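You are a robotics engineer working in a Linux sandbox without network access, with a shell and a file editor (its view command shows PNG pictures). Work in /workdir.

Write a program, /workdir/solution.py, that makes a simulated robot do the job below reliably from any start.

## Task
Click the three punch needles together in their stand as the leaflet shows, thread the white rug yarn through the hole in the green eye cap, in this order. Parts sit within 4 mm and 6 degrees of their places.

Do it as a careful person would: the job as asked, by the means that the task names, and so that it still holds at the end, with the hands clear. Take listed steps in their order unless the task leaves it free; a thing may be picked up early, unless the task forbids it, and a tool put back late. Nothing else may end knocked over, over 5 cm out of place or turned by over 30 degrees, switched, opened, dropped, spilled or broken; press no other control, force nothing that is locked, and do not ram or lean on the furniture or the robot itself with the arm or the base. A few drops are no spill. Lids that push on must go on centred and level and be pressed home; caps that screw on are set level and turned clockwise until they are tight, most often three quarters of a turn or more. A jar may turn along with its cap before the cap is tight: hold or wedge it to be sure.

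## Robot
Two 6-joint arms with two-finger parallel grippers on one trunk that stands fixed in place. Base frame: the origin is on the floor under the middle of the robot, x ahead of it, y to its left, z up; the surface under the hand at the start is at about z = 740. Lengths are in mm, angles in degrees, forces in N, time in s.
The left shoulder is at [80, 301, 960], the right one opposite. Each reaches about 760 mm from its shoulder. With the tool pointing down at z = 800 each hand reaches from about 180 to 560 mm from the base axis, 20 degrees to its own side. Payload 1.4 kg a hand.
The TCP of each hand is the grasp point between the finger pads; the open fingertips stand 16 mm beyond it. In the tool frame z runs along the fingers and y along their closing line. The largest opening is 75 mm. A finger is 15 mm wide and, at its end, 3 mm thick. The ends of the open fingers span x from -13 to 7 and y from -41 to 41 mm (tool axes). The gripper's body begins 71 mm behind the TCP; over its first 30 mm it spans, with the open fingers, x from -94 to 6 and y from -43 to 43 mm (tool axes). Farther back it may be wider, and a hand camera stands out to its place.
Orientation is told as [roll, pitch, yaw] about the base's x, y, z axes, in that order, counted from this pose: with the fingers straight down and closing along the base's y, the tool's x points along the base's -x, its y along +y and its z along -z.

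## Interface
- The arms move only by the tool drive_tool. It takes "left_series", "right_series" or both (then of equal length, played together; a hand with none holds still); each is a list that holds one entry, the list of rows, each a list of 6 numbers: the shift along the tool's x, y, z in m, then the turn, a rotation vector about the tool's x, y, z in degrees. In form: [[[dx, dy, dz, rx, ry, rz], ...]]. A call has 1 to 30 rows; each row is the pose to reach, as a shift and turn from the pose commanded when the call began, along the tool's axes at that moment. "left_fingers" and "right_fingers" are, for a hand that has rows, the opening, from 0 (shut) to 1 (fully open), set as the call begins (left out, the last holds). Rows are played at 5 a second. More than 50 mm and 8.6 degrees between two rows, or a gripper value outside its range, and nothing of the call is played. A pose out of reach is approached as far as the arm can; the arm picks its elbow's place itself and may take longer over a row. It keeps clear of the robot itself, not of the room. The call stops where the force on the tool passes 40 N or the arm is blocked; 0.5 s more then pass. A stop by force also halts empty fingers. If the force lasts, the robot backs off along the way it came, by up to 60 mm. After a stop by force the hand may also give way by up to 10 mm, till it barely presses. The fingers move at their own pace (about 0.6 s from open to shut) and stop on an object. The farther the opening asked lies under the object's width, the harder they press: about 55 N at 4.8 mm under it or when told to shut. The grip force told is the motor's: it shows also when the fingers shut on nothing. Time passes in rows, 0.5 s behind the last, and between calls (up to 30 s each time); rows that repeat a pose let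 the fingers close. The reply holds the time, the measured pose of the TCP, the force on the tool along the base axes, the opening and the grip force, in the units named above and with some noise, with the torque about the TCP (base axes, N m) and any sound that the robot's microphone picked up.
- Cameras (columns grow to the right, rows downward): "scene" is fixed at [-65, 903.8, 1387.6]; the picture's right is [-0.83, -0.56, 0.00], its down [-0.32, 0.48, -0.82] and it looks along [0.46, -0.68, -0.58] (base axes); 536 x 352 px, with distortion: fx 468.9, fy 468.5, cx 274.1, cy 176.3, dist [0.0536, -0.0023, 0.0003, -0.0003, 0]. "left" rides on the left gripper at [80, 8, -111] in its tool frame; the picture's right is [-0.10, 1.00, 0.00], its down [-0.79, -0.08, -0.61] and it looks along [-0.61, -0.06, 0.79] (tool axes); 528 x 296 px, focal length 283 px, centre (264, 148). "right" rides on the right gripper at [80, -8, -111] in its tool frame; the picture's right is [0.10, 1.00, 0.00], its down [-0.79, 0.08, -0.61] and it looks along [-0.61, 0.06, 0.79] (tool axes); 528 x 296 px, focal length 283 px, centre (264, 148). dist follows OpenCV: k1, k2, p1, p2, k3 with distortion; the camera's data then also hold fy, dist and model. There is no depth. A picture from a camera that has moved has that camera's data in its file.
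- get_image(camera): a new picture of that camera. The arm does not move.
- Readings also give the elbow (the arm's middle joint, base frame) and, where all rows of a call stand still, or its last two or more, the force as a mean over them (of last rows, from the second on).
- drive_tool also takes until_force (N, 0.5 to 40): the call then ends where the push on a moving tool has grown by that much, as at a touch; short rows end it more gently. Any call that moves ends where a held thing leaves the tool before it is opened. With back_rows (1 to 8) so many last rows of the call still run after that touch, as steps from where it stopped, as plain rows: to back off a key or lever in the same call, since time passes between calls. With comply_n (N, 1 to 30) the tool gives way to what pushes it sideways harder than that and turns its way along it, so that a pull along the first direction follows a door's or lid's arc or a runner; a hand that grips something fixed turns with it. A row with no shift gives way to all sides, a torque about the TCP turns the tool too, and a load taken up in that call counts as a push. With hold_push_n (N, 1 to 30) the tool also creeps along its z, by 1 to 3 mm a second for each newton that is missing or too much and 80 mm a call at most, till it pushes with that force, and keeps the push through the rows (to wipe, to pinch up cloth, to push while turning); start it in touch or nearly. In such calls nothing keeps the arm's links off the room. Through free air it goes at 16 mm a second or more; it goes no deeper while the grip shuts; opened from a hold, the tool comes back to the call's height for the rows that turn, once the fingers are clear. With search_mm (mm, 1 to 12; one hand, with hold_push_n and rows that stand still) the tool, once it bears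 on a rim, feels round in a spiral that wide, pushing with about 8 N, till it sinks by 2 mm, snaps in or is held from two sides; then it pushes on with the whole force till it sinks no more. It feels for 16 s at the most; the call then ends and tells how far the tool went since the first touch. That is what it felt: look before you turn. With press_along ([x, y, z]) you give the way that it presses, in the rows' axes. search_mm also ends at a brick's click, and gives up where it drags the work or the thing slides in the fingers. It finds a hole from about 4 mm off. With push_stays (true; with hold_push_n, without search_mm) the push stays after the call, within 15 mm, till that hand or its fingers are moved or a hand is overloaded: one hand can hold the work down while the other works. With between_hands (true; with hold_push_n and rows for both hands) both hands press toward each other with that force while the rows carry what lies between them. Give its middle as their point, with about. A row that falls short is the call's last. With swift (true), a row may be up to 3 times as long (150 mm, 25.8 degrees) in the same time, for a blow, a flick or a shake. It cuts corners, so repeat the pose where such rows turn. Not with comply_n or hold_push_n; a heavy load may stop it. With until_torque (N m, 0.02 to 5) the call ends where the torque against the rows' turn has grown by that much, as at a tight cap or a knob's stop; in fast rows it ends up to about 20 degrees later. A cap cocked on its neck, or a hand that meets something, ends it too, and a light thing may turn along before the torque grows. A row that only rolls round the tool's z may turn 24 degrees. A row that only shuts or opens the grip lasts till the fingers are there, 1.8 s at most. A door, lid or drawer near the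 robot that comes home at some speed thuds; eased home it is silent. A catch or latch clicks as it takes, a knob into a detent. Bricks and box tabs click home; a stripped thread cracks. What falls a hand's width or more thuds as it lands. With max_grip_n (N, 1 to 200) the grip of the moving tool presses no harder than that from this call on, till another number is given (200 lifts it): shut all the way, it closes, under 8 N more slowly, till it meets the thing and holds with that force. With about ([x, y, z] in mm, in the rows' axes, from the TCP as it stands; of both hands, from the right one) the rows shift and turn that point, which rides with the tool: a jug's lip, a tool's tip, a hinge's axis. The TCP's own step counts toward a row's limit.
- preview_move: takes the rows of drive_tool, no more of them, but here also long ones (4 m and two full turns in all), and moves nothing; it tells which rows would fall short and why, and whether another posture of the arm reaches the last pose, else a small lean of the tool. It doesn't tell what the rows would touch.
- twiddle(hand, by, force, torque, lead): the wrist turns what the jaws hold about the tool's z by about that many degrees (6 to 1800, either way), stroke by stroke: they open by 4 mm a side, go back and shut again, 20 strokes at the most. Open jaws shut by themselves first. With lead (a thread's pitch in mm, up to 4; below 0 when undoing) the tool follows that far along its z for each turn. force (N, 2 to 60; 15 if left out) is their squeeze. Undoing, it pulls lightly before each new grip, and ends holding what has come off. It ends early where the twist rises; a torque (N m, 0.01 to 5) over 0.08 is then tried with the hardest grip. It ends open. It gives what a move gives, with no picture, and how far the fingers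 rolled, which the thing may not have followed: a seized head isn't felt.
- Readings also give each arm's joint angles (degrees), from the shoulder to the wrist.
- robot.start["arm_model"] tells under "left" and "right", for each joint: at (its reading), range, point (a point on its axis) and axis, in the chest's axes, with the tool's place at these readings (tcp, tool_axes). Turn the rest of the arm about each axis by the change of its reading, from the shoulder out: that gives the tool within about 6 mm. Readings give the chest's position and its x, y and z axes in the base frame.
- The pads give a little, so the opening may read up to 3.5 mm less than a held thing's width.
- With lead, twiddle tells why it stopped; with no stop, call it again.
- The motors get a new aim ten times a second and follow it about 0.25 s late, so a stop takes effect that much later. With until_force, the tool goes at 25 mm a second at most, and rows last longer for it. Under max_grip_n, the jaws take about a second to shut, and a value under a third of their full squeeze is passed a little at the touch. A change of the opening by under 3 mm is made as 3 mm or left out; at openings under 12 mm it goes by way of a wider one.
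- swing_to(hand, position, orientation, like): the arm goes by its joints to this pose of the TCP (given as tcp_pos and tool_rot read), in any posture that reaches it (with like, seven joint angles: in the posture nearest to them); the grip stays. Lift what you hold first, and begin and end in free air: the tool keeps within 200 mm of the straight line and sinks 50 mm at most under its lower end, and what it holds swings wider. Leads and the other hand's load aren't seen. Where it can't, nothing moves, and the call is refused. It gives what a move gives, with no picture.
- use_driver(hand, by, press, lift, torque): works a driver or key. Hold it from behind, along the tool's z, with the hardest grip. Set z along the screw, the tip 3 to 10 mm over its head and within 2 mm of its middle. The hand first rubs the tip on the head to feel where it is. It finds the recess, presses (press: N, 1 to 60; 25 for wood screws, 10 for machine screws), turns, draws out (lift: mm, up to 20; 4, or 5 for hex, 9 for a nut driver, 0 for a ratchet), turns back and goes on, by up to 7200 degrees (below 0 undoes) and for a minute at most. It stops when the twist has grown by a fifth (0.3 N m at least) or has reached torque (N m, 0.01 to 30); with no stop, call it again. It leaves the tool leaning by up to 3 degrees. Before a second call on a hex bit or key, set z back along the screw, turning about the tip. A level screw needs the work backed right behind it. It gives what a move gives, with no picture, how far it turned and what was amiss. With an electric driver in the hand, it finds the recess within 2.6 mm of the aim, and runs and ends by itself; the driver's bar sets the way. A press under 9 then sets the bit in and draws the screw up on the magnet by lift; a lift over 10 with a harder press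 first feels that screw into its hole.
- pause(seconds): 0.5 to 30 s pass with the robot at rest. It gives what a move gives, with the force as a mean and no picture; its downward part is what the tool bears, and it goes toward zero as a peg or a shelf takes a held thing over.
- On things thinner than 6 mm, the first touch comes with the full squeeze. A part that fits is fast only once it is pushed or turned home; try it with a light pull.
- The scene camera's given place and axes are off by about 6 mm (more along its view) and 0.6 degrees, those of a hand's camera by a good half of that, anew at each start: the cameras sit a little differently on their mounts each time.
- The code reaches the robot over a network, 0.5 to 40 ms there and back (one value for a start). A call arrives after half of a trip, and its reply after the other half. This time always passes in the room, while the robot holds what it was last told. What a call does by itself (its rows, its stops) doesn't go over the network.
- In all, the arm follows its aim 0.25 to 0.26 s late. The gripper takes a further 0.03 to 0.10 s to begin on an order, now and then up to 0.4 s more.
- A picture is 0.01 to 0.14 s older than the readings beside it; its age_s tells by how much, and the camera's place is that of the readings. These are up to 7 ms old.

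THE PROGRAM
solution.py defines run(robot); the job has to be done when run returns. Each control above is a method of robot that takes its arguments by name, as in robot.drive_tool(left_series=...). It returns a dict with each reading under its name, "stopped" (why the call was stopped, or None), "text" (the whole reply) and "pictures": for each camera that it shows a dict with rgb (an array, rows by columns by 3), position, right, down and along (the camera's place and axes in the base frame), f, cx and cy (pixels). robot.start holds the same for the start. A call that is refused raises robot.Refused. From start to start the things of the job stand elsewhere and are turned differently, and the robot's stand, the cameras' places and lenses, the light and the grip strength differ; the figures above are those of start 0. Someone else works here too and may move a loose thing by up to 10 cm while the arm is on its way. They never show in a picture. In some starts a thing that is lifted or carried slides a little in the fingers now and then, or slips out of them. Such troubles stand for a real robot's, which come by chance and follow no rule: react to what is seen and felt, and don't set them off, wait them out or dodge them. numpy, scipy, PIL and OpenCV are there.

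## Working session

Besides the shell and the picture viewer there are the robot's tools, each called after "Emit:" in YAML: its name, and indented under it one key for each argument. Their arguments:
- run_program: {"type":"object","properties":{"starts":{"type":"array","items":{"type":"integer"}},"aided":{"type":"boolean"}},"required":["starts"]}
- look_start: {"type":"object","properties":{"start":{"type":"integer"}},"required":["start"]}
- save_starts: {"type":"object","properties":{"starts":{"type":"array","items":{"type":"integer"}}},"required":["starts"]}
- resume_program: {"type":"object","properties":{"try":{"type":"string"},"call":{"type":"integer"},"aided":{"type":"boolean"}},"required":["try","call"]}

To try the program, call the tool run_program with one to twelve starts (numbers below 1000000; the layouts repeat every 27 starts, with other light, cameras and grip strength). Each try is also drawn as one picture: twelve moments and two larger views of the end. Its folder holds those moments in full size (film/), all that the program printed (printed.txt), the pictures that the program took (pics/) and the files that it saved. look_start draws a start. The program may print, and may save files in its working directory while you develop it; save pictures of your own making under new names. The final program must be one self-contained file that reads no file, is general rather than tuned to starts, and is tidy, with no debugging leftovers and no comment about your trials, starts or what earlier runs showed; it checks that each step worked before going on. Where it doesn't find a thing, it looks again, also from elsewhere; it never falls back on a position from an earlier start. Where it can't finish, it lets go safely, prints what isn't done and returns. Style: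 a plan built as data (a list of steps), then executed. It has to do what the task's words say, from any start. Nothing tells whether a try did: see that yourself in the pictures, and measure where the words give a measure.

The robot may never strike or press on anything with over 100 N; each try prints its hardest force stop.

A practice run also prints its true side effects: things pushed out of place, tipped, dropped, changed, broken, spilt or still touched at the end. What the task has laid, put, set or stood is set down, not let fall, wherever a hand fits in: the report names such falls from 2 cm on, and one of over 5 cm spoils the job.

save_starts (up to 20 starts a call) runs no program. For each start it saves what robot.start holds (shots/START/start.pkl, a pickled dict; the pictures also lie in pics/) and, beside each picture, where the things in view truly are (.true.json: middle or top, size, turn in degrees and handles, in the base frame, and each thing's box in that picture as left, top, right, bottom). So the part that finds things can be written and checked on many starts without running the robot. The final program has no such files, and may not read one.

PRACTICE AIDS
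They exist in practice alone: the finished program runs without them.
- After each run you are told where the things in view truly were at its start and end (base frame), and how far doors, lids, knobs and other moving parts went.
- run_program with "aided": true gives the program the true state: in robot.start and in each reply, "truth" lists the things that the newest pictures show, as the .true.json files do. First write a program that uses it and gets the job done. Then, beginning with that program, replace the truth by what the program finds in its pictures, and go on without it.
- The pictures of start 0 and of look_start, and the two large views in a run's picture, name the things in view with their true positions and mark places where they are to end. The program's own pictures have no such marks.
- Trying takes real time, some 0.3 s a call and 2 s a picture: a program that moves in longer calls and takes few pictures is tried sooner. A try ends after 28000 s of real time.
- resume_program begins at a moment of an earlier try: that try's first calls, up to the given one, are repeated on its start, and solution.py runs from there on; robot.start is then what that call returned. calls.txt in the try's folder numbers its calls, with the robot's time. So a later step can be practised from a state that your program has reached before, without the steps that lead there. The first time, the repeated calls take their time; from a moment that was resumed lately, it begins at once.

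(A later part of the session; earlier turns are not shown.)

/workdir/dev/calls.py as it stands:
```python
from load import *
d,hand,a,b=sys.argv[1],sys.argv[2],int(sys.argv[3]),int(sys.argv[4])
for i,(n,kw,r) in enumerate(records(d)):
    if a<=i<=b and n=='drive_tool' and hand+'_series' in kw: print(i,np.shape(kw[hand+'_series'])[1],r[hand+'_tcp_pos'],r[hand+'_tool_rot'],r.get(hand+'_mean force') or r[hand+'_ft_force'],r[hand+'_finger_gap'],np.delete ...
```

```bash
cd /workdir/dev; export OMP_NUM_THREADS=1 OPENBLAS_NUM_THREADS=1; python3 calls.py 034_start9 left 73 104; echo; python3 calls.py 034_start9 left 246 268;  grep -v "^ *fingers\|checkpoint" ../runs/034_start9/log.txt | sed -n '/>set_in_place green point/,/>set_in_place red point/p' | grep ">pick\|PRINT\|>seat\|>lay" | cut -c1-120
```

```text
74 30 [381.5, 329.8, 865.9] [-29.9, -28.1, -34.3] [-0.5, -0.4, 0.7] 14.6 [-18  29  99  63  51 -64] 
75 11 [447.9, 179.2, 855.0] [-2.1, -65.1, -86.9] [3.2, 2.4, -0.1] 14.6 [ -2  36 100  46  25 -91] 
77 4 [449.6, 181.3, 841.5] [-0.3, -65.5, -88.5] [-1.7, -0.2, 1.3] 14.6 [ -2  38 101  43  25 -92] 
81 1 [449.2, 183.8, 836.2] [0.2, -68.1, -88.5] [-4.7, -3.5, 1.2] 14.6 [ -3  40 101  43  22 -94] 
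82 1 [447.9, 180.5, 834.8] [-3.2, -68.1, -85.3] [-3.2, 0.6, -0.2] 14.6 [ -3  40 101  43  22 -93] 
83 1 [450.0, 179.5, 834.9] [1.3, -68.4, -90.3] [-4.8, -1.9, 1.8] 14.6 [ -3  40 100  43  22 -94] 
84 1 [450.6, 179.6, 835.0] [0.9, -68.4, -89.6] [0.8, 0.7, 0.1] 14.6 [ -3  40 100  43  22 -94] 
85 1 [450.4, 179.3, 835.1] [-2.1, -68.4, -86.2] [0.4, 1.5, -0.1] 14.6 [ -3  40 100  42  22 -92] 
86 1 [450.0, 178.8, 835.3] [-3.7, -68.6, -84.6] [0.9, 0.7, 0.5] 14.6 [ -3  40 100  42  21 -92] 
87 1 [450.7, 178.9, 835.1] [-3.8, -68.3, -84.4] [3.3, 2.9, -0.9] 14.6 [ -2  40 101  42  22 -91] 
88 1 [446.5, 179.7, 834.3] [-3.9, -67.8, -85.0] [1.0, -0.2, -1.9] 14.6 [ -3  40 100  44  22 -93] 
89 1 [452.1, 180.4, 837.7] [-0.4, -67.7, -88.3] [-0.5, -1.3, -1.6] 14.6 [ -3  40 100  44  22 -93] 
90 1 [451.0, 180.0, 839.1] [1.0, -68.0, -89.8] [4.9, 1.3, -1.2] 14.6 [ -3  40 100  44  22 -94] 
91 1 [448.2, 179.5, 836.5] [-2.0, -68.1, -86.9] [-3.0, -0.6, 0.8] 14.6 [ -2  40 100  44  22 -94] 
94 1 [447.9, 181.2, 833.0] [-1.2, -67.0, -87.9] [-0.7, -0.9, -0.1] 14.6 [ -2  40 100  44  23 -94] 
95 1 [448.6, 182.8, 834.1] [-0.7, -67.8, -87.9] [1.5, 0.9, 0.5] 14.6 [ -3  40 101  43  22 -94] 
96 1 [450.4, 183.1, 833.7] [-1.7, -67.9, -86.3] [-2.8, -2.3, 1.0] 14.6 [ -3  40 101  42  22 -92] 
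97 1 [451.0, 182.3, 835.0] [-1.5, -68.5, -86.4] [-0.7, -1.1, 0.9] 14.6 [ -3  40 101  42  22 -92] 
98 1 [449.6, 183.0, 833.8] [-3.4, -68.1, -84.5] [-2.4, -0.8, 0.6] 14.6 [ -3  40 101  42  22 -92] 
99 1 [450.4, 183.1, 833.4] [-2.3, -68.0, -85.6] [-1.6, -0.5, 1.3] 14.6 [ -3  40 101  42  22 -92] 
102 1 [450.9, 183.5, 832.9] [-1.8, -67.8, -86.2] [0.8, -0.3, 0.9] 14.6 [ -3  40 101  42  22 -92] 
103 1 [449.0, 183.6, 833.2] [-4.8, -68.0, -83.0] [-2.5, -1.2, 0.6] 14.6 [ -3  40 101  43  22 -92] 
104 1 [450.2, 182.9, 834.5] [-3.2, -68.4, -84.6] [-0.8, -0.6, 0.4] 14.6 [ -3  40 101  42  22 -92] 

247 1 [505.1, 341.8, 787.3] [7.1, -13.3, -28.0] [-0.47, 0.14, 1.19] 33.8 [ -3  43  90  32  89 -30] 
248 29 [516.7, 353.0, 810.6] [1.3, 32.0, 99.0] [-1.7, -0.9, 1.1] 33.8 [-22  61  63  66  59  74] 
250 6 [522.2, 352.6, 786.6] [0.3, 31.8, 98.5] [-2.9, -0.5, 5.4] 33.8 [-22  64  63  62  59  74] 
252 5 [525.2, 352.4, 784.8] [0.3, 32.5, 98.4] [-6.1, -1.0, 12.4] 34.0 [-22  65  61  62  58  74] 
253 1 [528.1, 354.3, 782.8] [-1.1, 31.4, 99.8] [-2.3, 0.3, 20.0] 33.5 [-22  63  65  58  59  77] 
254 10 [530.1, 353.9, 822.7] [-1.2, 31.4, 99.8] [3.1, 0.4, -1.1] 33.8 [-22  59  63  64  59  77] 
255 16 [187.6, 484.8, 993.6] [0.1, -10.0, 55.6] [3.0, 1.1, 0.7] 33.8 [-55 -10 110  70  90   0] 
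256 16 [516.4, 353.8, 789.4] [-19.0, -0.7, 70.7] [-1.6, 0.7, 1.0] 33.8 [-15  43  93  28  80  57] 
258 15 [513.0, 340.2, 784.7] [3.6, -9.6, 105.3] [-4.4, 0.8, 0.2] 33.8 [-7 54 70 61 99 99] 
260 1 [513.0, 340.1, 784.6] [3.6, -9.6, 105.3] [-4.31, -0.16, 0.61] 33.8 [-7 54 70 61 99 99] 
261 30 [503.9, 374.8, 840.6] [-26.5, -26.3, -26.2] [-2.3, -0.3, 1.4] 33.8 [-19  54  61  68  53 -52] 
262 11 [514.5, 350.3, 804.5] [-3.4, -46.7, -78.9] [-0.2, 0.5, 0.6] 33.8 [ -18   58   64   70   44 -103] 
264 6 [522.6, 353.7, 776.3] [0.4, -47.4, -81.5] [0.7, 0.0, 3.3] 33.5 [ -18   60   66   64   43 -103] 
266 4 [527.6, 354.3, 771.4] [2.2, -47.8, -82.7] [1.5, -1.1, 6.9] 33.5 [ -18   61   66   62   43 -103] 
267 1 [529.0, 355.5, 769.7] [2.0, -47.6, -81.3] [6.0, 2.3, 8.2] 33.5 [ -18   61   66   60   43 -102] 
268 1 [527.7, 355.5, 769.2] [2.5, -47.5, -81.9] [5.0, -0.2, 10.9] 33.5 [ -18   60   68   59   43 -102] 
  >pick green point left p-75 r90 s0.40 w15.5 o34 d6.1 k0.0 [call 218]
  >lay_down green point [call 233]
  >pick green point left p60 r270 s1.20 w15.5 o34 d6.1 k0.0 [call 246]
PRINT Could not put the green point in its place: something is in the way of the left hand
  >pick green point left p-45 r90 s0.98 w15.5 o34 d6.1 k0.0 [call 259]
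PRINT Could not put the green point in its place: something is in the way of the left hand
  >pick green point left p-90 r90 s1.24 w15.5 o34 d6.1 k0.0 [call 321]
  >lay_down green point [call 332]
  >pick green point left p65 r270 s0.51 w15.5 o34 d6.1 k0.0 [call 341]
PRINT Could not put the green point in its place: something is in the way of the left hand
  >pick green point left p90 r270 s1.25 w15.5 o34 d6.1 k0.0 [call 354]
PRINT Could not put the green point in its place: something is in the way of the left hand
  >pick green point left p115 r270 s0.62 w15.5 o24 d6 k0 [call 367]
  >lay_down green point [call 384]
  >pick green point left p55 r270 s1.20 w15.5 o34 d6.1 k0.0 [call 394]
  >seat green point [call 406]
PRINT Could not put the green point in its place: the green point does not go on
    >lay_down green point [call 484]
  >pick green point left p55 r270 s1.20 w15.5 o34 d6.1 k0.0 [call 497]
  >seat green point [call 515]
  >pick blue handle left p80 r270 s0.61 w19.6 o44 d9 k0.0 [call 547]
  >seat blue handle [call 561]
  >pick green handle left p60 r270 s1.20 w19.6 o44 d9 k0.0 [call 620]
  >seat green handle [call 630]
  >pick red handle left p-70 r90 s0.59 w19.6 o44 d9 k0.0 [call 685]
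  >seat red handle [call 700]
  >pick blue cap left p30 r40 s0.96 w24 o44 d20 k0.0 [call 798]
  >seat blue cap [call 814]
  >pick green cap left p20 r280 s1.04 w24 o44 d20 k0.0 [call 864]
  >seat green cap [call 877]
  >pick red cap left p30 r210 s0.96 w24 o44 d20 k0.0 [call 937]
  >seat red cap [call 949]
  >lay_yarn [call 1023]
PRINT Could not draw the yarn through the green eye: no free way for the right arm
```

```bash
cd /workdir && ls && wc -l src/*.py
```

```text
N.py
__pycache__
build.py
cal2_0.pkl
cal2_18.pkl
cal2_22.pkl
cal2_5.pkl
cal2_6.pkl
cal2_9.pkl
cal_0.pkl
cal_18.pkl
cal_22.pkl
cal_5.pkl
cal_6.pkl
cal_9.pkl
dev
kin.py
kin0.py
mont.py
pics
plot.py
runs
shots
solution.py
src
src_c3
src_c6
src_c7
start0
t1.py
truth.py
v
    14 src/p0_head.py
   215 src/p1_geom.py
   123 src/p2_room.py
   320 src/p3_sight.py
    85 src/p4_things.py
   132 src/p5_belief.py
   192 src/p6_arm.py
   268 src/p7_cell.py
   154 src/p8_a_furniture.py
   344 src/p8_survey.py
   220 src/p9_grasps.py
   274 src/pa_steps.py
   151 src/pb_yarn.py
   294 src/pc_thread.py
   133 src/pd_plan.py
  2919 total
```

```bash
cd /workdir && cat src/pc_thread.py
```

```text
# ---------------------------------------------------------------- threading the eye

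YARN_ROOT = at(7, 0, 14.3)  # where yarn that was pinched off the table leaves the fingers, in the tool frame
YARN_PAD = np.array([-2.0, 0, 10])  # where the fingers take an end that stands free
YARN_OUT, YARN_OPENING, PULL_LENGTH, ENOUGH_THROUGH = 32, 14.0, 65.0, 40.0
STRAIGHT_END = carry(YARN_ROOT, np.arange(YARN_OUT)[:, None] * [1, 0, 0])


def eye_of(cell):
    """The middle of the eye, with x along its hole."""
    return cell.place(EYED) @ at(z=EYE_CENTRE)


def eye_shapes(cell):
    return [cell.shape(EYED), Box(eye_of(cell), np.array([2.0, 2 * EYE_RADIUS + 2, 2 * EYE_RADIUS + 2]))]


def frame_toward(way):
    """The attitude of a tool that points down with its x along a direction."""
    return frame_along(way)[..., [2, 0, 1]] * [1, -1, -1]


def scatter_about(rng, frame, limits, count):
    """Random attitudes, turned from a frame about its z, y and x in turn by at most the limits."""
    z, y, x = (rng.uniform(-1, 1, (count, 3)) * limits).T
    return frame @ about(2, z) @ about(1, y) @ about(0, x)


def offering(attitudes, point, spot):
    """Tool poses that bring a point of the tool to a spot."""
    return pose(attitudes, spot - spin(attitudes, point))


def plan_take(cell, hand, far, firm):
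    """The score and the tool pose of the best way to pinch an end that has come through the eye."""
    count, rng, along = 4000, cell.rng, unit(far[-1] - far[0])
    attitudes = scatter_about(rng, frame_toward(along), (0, 0, 100), count) @ about(2, rng.uniform(-30, 30, count))
    attitudes = attitudes @ about(1, rng.uniform(-65, 65, count)) @ about(2, rng.choice([0, 180], count))
    spots = rng.integers(len(far) // 3, len(far) - 1, count)
    tools = offering(attitudes, YARN_PAD, far[spots])
    scores = ease(cell, hand, np.array([tools @ at(z=-30), tools, shifted(tools, 15 * along)]), YARN_OPENING,
                  cell.shapes([EYED, "yarn"]), eye_shapes(cell) + firm)
    scores *= np.minimum(1, (len(far) - spots) / 9) * (1 - np.abs(attitudes[..., 1] @ along))
    return scores.max(), tools[scores.argmax()]


def plan_feed(cell, hand, held):
    """The score, direction and attitude of the best way to push an end, held as given, into the eye.

    A way counts for more when the other hand can take the end over behind the eye.
    """
    eye, offers = eye_of(cell), [(0, None, None)]
    for way, liking in ((rot(eye)[:, 0], 1), (-rot(eye)[:, 0], 0.7)):
        attitudes = scatter_about(cell.rng, frame_toward(way), (38, 38, 125), 6000)
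        slant = np.hypot(angle_between(spin(attitudes, held[-1] - held[-9]), way), 0.6 * angle_between(attitudes[..., 0], way))
        attitudes, slant = attitudes[slant < 40], slant[slant < 40]
        inside = offering(attitudes, held[4], pos(eye))
        stations = np.array([offering(attitudes, held[-1], pos(eye) - 14 * way), inside, inside @ at(-4, 0, -30)])
        scores = ease(cell, hand, stations, 3.0, cell.shapes([EYED, "yarn"]), eye_shapes(cell)) / (1 + (slant / 22) ** 2)
        scores *= liking * np.minimum(1 - attitudes[:, 2, 2] / 1.3, 1)
        for _ in range(3):
            if scores.max(initial=0) > 0:
                k = scores.argmax()
                holder = arm_shapes(hand, cell.arms[hand].joints_for(inside[k]), inside[k], 0)
                take, _ = plan_take(cell, OTHER[hand], carry(inside[k], held[4:]), holder)
                offers.append((scores[k] * min(1, 0.4 + 1.5 * take), way, attitudes[k]))
                scores *= angle_between(attitudes[..., 2], attitudes[k, :, 2]) > 25
    return max(offers, key=lambda offer: offer[0])


def plan_pull(cell, hand, way):
    """The end pose of the best way for a pinching hand to draw the yarn on, away from the eye."""
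    count, rng, tool = 2500, cell.rng, cell.arms[hand].tool
    aside, length = rng.uniform(-75, 75, count), rng.uniform(0.2, 1, count) * PULL_LENGTH
    slope, bend = rng.uniform(-0.7, 0.2, count), rng.normal(size=(count, 3)) * 20
    moves = length[:, None] * unit(heading(bearing(way) + aside) + slope[:, None] * UP)
    stations = [offering(turn(f * bend) @ rot(tool), YARN_PAD, carry(tool, YARN_PAD) + f * moves) for f in (0.2, 0.4, 0.7, 1)]
    scores = ease(cell, hand, np.array([*stations, stations[-1] @ at(z=-25)]), 6.0, cell.shapes([EYED, "yarn"]), eye_shapes(cell))
    scores *= (length / PULL_LENGTH) ** 2 / (1 + (aside / 70) ** 2 + (slope + 0.45) ** 2 + (norm(bend) / 100) ** 2)
    if not scores.any():
        raise Trouble("there is no room to draw the yarn on")
    return stations[-1][scores.argmax()]


def pinching(spots, ways):
    """Tool poses with the fingertips on the table at spots and with x along directions."""
    return offering(frame_toward(ways), FINGER_TIP.mean(0), spots * [1, 1, 0] + (TABLE + 0.5) * UP)


def pinch_at(line, out, side):
    """The pose that pinches a line so far from its end, which then stands out on the given side of the tool's x."""
    front, back = point_along(line, [out, out + 14])
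    return pinching((front + back) / 2, side * (front - back))


def pinch_ease(cell, hand, tools):
    return ease(cell, hand, from_above(shifted(tools, 3.5 * UP)), YARN_OPENING, cell.shapes(["yarn"]))


def pinch_yarn(cell, hand, out, side):
    """Pinch the yarn off the table, and tell how much of it then stands out before the fingers."""
    arm = cell.arms[hand]

    def target(height):
        return shifted(pinch_at(cell.yarn, out, side), height * UP)

    cell.park(OTHER[hand])
    arm.set_fingers(YARN_OPENING)
    cell.go(hand, arm.joints_for(target(35)))
    if out == YARN_OUT and side > 0:
        closer = retrace(cell.look(hand), cell.yarn)
        if closer is not None and norm(closer[0] - cell.yarn[0]) < 15:
            cell.yarn = closer
    arm.slide(target(7))
    arm.settle(target(6), FINGER_TIP.mean(0), 1.2)
    arm.hold_still(3)
    free = arm.force[2]
    for height in (3, 1, -0.5, -2, -3.5, -5, -6.5, -8, -10):
        arm.creep(target(height), FINGER_TIP.mean(0), rows=3)
        arm.hold_still(3)
        if height < 0 and arm.force[2] > max(4.5, free + 2):
            break
    arm.set_fingers(0)
    arm.hold_still(2)
    cell.yarn_hand = hand
    arm.slide(shifted(arm.tool, HOVER * UP))
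    first = cell.look(hand)
    arm.slide(max((arm.tool @ at(0, side, -10) for side in (-15, 15)),
                  key=lambda tool: np.nan_to_num(cell.room(hand, arm.joints_for(tool), cell.obstacles(hand)), nan=-99)))
    second = cell.look(hand)
    first.place = second.place  # only what has come along with the hand shows alike in both
    return carry(inverse(arm.tool), trace_end([first, second], arm.tool @ YARN_ROOT))


def lay_yarn(cell, side=1):
    """Lay the held yarn down where its end can be taken for the eye."""
    hand = cell.yarn_hand
    arm, spots = cell.arms[hand], free_spots(cell, 4000, 55, ["yarn"])
    ways = unit(spots - cell.yarn[len(cell.yarn) // 2]) * [1, 1, 0]
    ways = heading(bearing(ways) + cell.rng.uniform(-75, 75, len(spots)))
    places, feeds = pinching(spots, side * ways), {other: plan_feed(cell, other, STRAIGHT_END)[0] for other in HANDS}
    scores = np.max([both(pinch_ease(cell, other, pinching(spots, ways)), feeds[other]) for other in HANDS], 0) + 0.02
    for drawn in (0, -50):
        scores = np.minimum(scores, pinch_ease(cell, hand, shifted(places, drawn * ways)))
    scores /= 1 + (norm(spots - cell.yarn[-1]) / 450) ** 6 + norm(spots - cell.yarn[0]) / 1000
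    if not scores.any():
        raise Trouble("there is no place to lay the yarn")
    place, way = places[scores.argmax()], ways[scores.argmax()]
    cell.go(hand, arm.joints_for(shifted(place, HOVER * UP - 50 * way)), 20.0)
    arm.slide(shifted(place, 8 * UP - 50 * way), shifted(place, 4 * UP))
    cell.yarn_hand, cell.yarn = None, carry(place, FINGER_TIP.mean(0)) + np.arange(YARN_OUT + 7, -30, -4)[:, None] * way
    let_go(cell, hand, YARN_OPENING)


def take_yarn(cell):
    """Take the yarn near its end with a hand that can bring it to the eye, if need be by way of a better place."""
    feeds = {hand: plan_feed(cell, hand, STRAIGHT_END)[0] for hand in HANDS}
    for relays_left in (3, 2, 1, 0):
        find_yarn(cell)
        outs = [out for out in (YARN_OUT, 70, 110, 160, 220) if out == YARN_OUT or out + 20 < length_of(cell.yarn)]
        ways = {(hand, out, side): pinch_ease(cell, hand, pinch_at(cell.yarn, out, side)[None])[0]
                for hand, out, side in itertools.product(HANDS, outs, (1, -1))}
        score, hand = max((both(ways[hand, YARN_OUT, 1], feeds[hand]), hand) for hand in HANDS)
        direct = score > (min(EASY_ENOUGH, 0.6 * max(feeds.values())) if relays_left else 0)
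        hand, out, side = (hand, YARN_OUT, 1) if direct else max(ways, key=lambda way: min(ways[way], 0.3) / way[1])
        if ways[hand, out, side] <= 0:
            break
        held = pinch_yarn(cell, hand, out, side)
        if direct and 20 < len(held) < 48:
            return
        lay_yarn(cell, side)
    raise Trouble("the end of the yarn cannot be taken", "yarn")


def beyond_eye(cell, way, hands):
    """The yarn behind the eye, from there to its tip; None unless it passes through the hole."""
    pictures = watch(cell, pos(eye_of(cell)) + 8 * way, way, hands)
    root, local = pose(frame_toward(way), pos(eye_of(cell))), grid(np.arange(-3.0, 7), 12)
    value = yarn_likeness(pictures, carry(root, local)).mean(0)
    crossing = local[3].reshape(-1, 3)[value.argmax()]
    if value.max() < 0.35 or norm(crossing) > 4.5:
        return None
    return trace_end(pictures, root @ pose(about(1, -25), crossing), 20)


def feed_yarn(cell):
    """Push the held end into the eye as far as the fingers can go."""
    hand = cell.yarn_hand
    arm, watcher = cell.arms[hand], OTHER[hand]
    held = carry(inverse(arm.tool), trace_end([cell.look(hand)], arm.tool @ YARN_ROOT))
    way, attitude = None, None

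    def target(point, before):
        return offering(attitude, point, pos(eye_of(cell)) - before * way)

    for _ in range(6):
        if not 16 < len(held) < 52:
            raise Trouble("the yarn has slipped in the fingers", "yarn")
        if way is None or angle_between(attitude @ (held[-1] - held[-9]), way) > 30:
            _, way, attitude = plan_feed(cell, hand, held)
            if way is None:
                raise Trouble("the yarn cannot be brought to the eye", "yarn")
            cell.park(watcher)
            cell.go(hand, arm.joints_for(shifted(target(held[-1], 22), 12 * UP)), 20.0)
        cell.look(hand)
        arm.slide(target(held[-1], 14))
        pictures = [cell.look(hand), *watch(cell, carry(arm.tool, held[len(held) // 2]), way, (watcher,))]
        held = carry(inverse(arm.tool), trace_end(pictures, arm.tool @ YARN_ROOT))
        if len(held) <= 16 or angle_between(attitude @ (held[-1] - held[-9]), way) > 40:
            continue
        arm.settle(target(held[-1], 4), held[-1], 0.9, LAX)
        for point in (*held[-4:8:-6], held[4]):
            arm.creep(target(point, 0), point, LAX, 5)
        far = beyond_eye(cell, way, (watcher,))
        if far is not None and length_of(far) > 0.5 * len(held):
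            cell.yarn_way, cell.far_end = way, far
            return
        arm.slide(target(held[-1], 14), pace=5)
    raise Trouble("the yarn does not go into the eye", "yarn")


def leave_yarn(cell, hand):
    """Let go of the yarn at the eye and back away from it."""
    arm = cell.arms[hand]
    arm.set_fingers(8)
    if cell.yarn_hand == hand:
        cell.yarn_hand = None
    arm.slide(arm.tool @ at(-3, 0, -27), pace=5)
    back_off(cell, hand, True)
    cell.park(hand)


def hanging_end(cell):
    """The end of the yarn behind the eye, once no hand holds it."""
    for _ in range(3):
        far = beyond_eye(cell, cell.yarn_way, HANDS)
        if far is not None and len(far) >= 5:
            return far
    cell.far_end = None
    cell.furniture.pop("yarn", None)
    raise Trouble("the yarn has come out of the eye", "yarn")


def take_over(cell, hand, tool):
    """Pinch the end behind the eye with a hand at a pose; if something is in its way, it draws back and tells so."""
    arm, grasp = cell.arms[hand], inverse(eye_of(cell)) @ tool
    arm.set_fingers(YARN_OPENING)
    cell.go(hand, arm.joints_for(tool @ at(z=-30)))
    cell.look(hand)
    try:
        arm.slide(eye_of(cell) @ grasp @ at(z=-10), pace=6)
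        cell.look(hand)
        arm.slide(eye_of(cell) @ grasp, pace=4)
        arm.settle(eye_of(cell) @ grasp, YARN_PAD, 1.2, LAX)
    except Trouble:
        arm.slide(arm.tool @ at(z=-30), pace=6)
        cell.park(hand)
        return False
    arm.set_fingers(0)
    return True


def draw_yarn(cell):
    """Take the end behind the eye and draw it on until it hangs there by itself."""
    way, top, refusals = cell.yarn_way, pos(eye_of(cell)) - 20 * UP, 0
    cell.furniture["yarn"] = [Rod(top + 25 * side * way, top + 45 * side * way - 130 * UP, 12) for side in (-1, 1)]
    far = cell.far_end if cell.yarn_hand else hanging_end(cell)
    for _ in range(7):
        holder = cell.yarn_hand
        if not holder and length_of(far) > ENOUGH_THROUGH:
            return
        firm = cell.arm_shapes(holder) if holder else []
        (score, tool), hand = max(((plan_take(cell, hand, far, firm), hand) for hand in HANDS if hand != holder),
                                  key=lambda offer: offer[0][0])
        if score > (0.08 if holder else 0) and not (holder and refusals > 1):
            if not holder:
                cell.park(OTHER[hand])
            if not take_over(cell, hand, tool):
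                refusals += 1
                continue
            cell.yarn_hand = hand
            if holder:
                leave_yarn(cell, holder)
            cell.arms[hand].slide(plan_pull(cell, hand, way), pace=5)
        if cell.yarn_hand:
            leave_yarn(cell, cell.yarn_hand)
        far = hanging_end(cell)
    raise Trouble("the yarn cannot be drawn far enough through the eye")


def check_eye(cell):
    """Turn the threaded eye back if the yarn has turned it, and see that the yarn still hangs in it."""
    square_eye(cell, EYED)
    hanging_end(cell)
```

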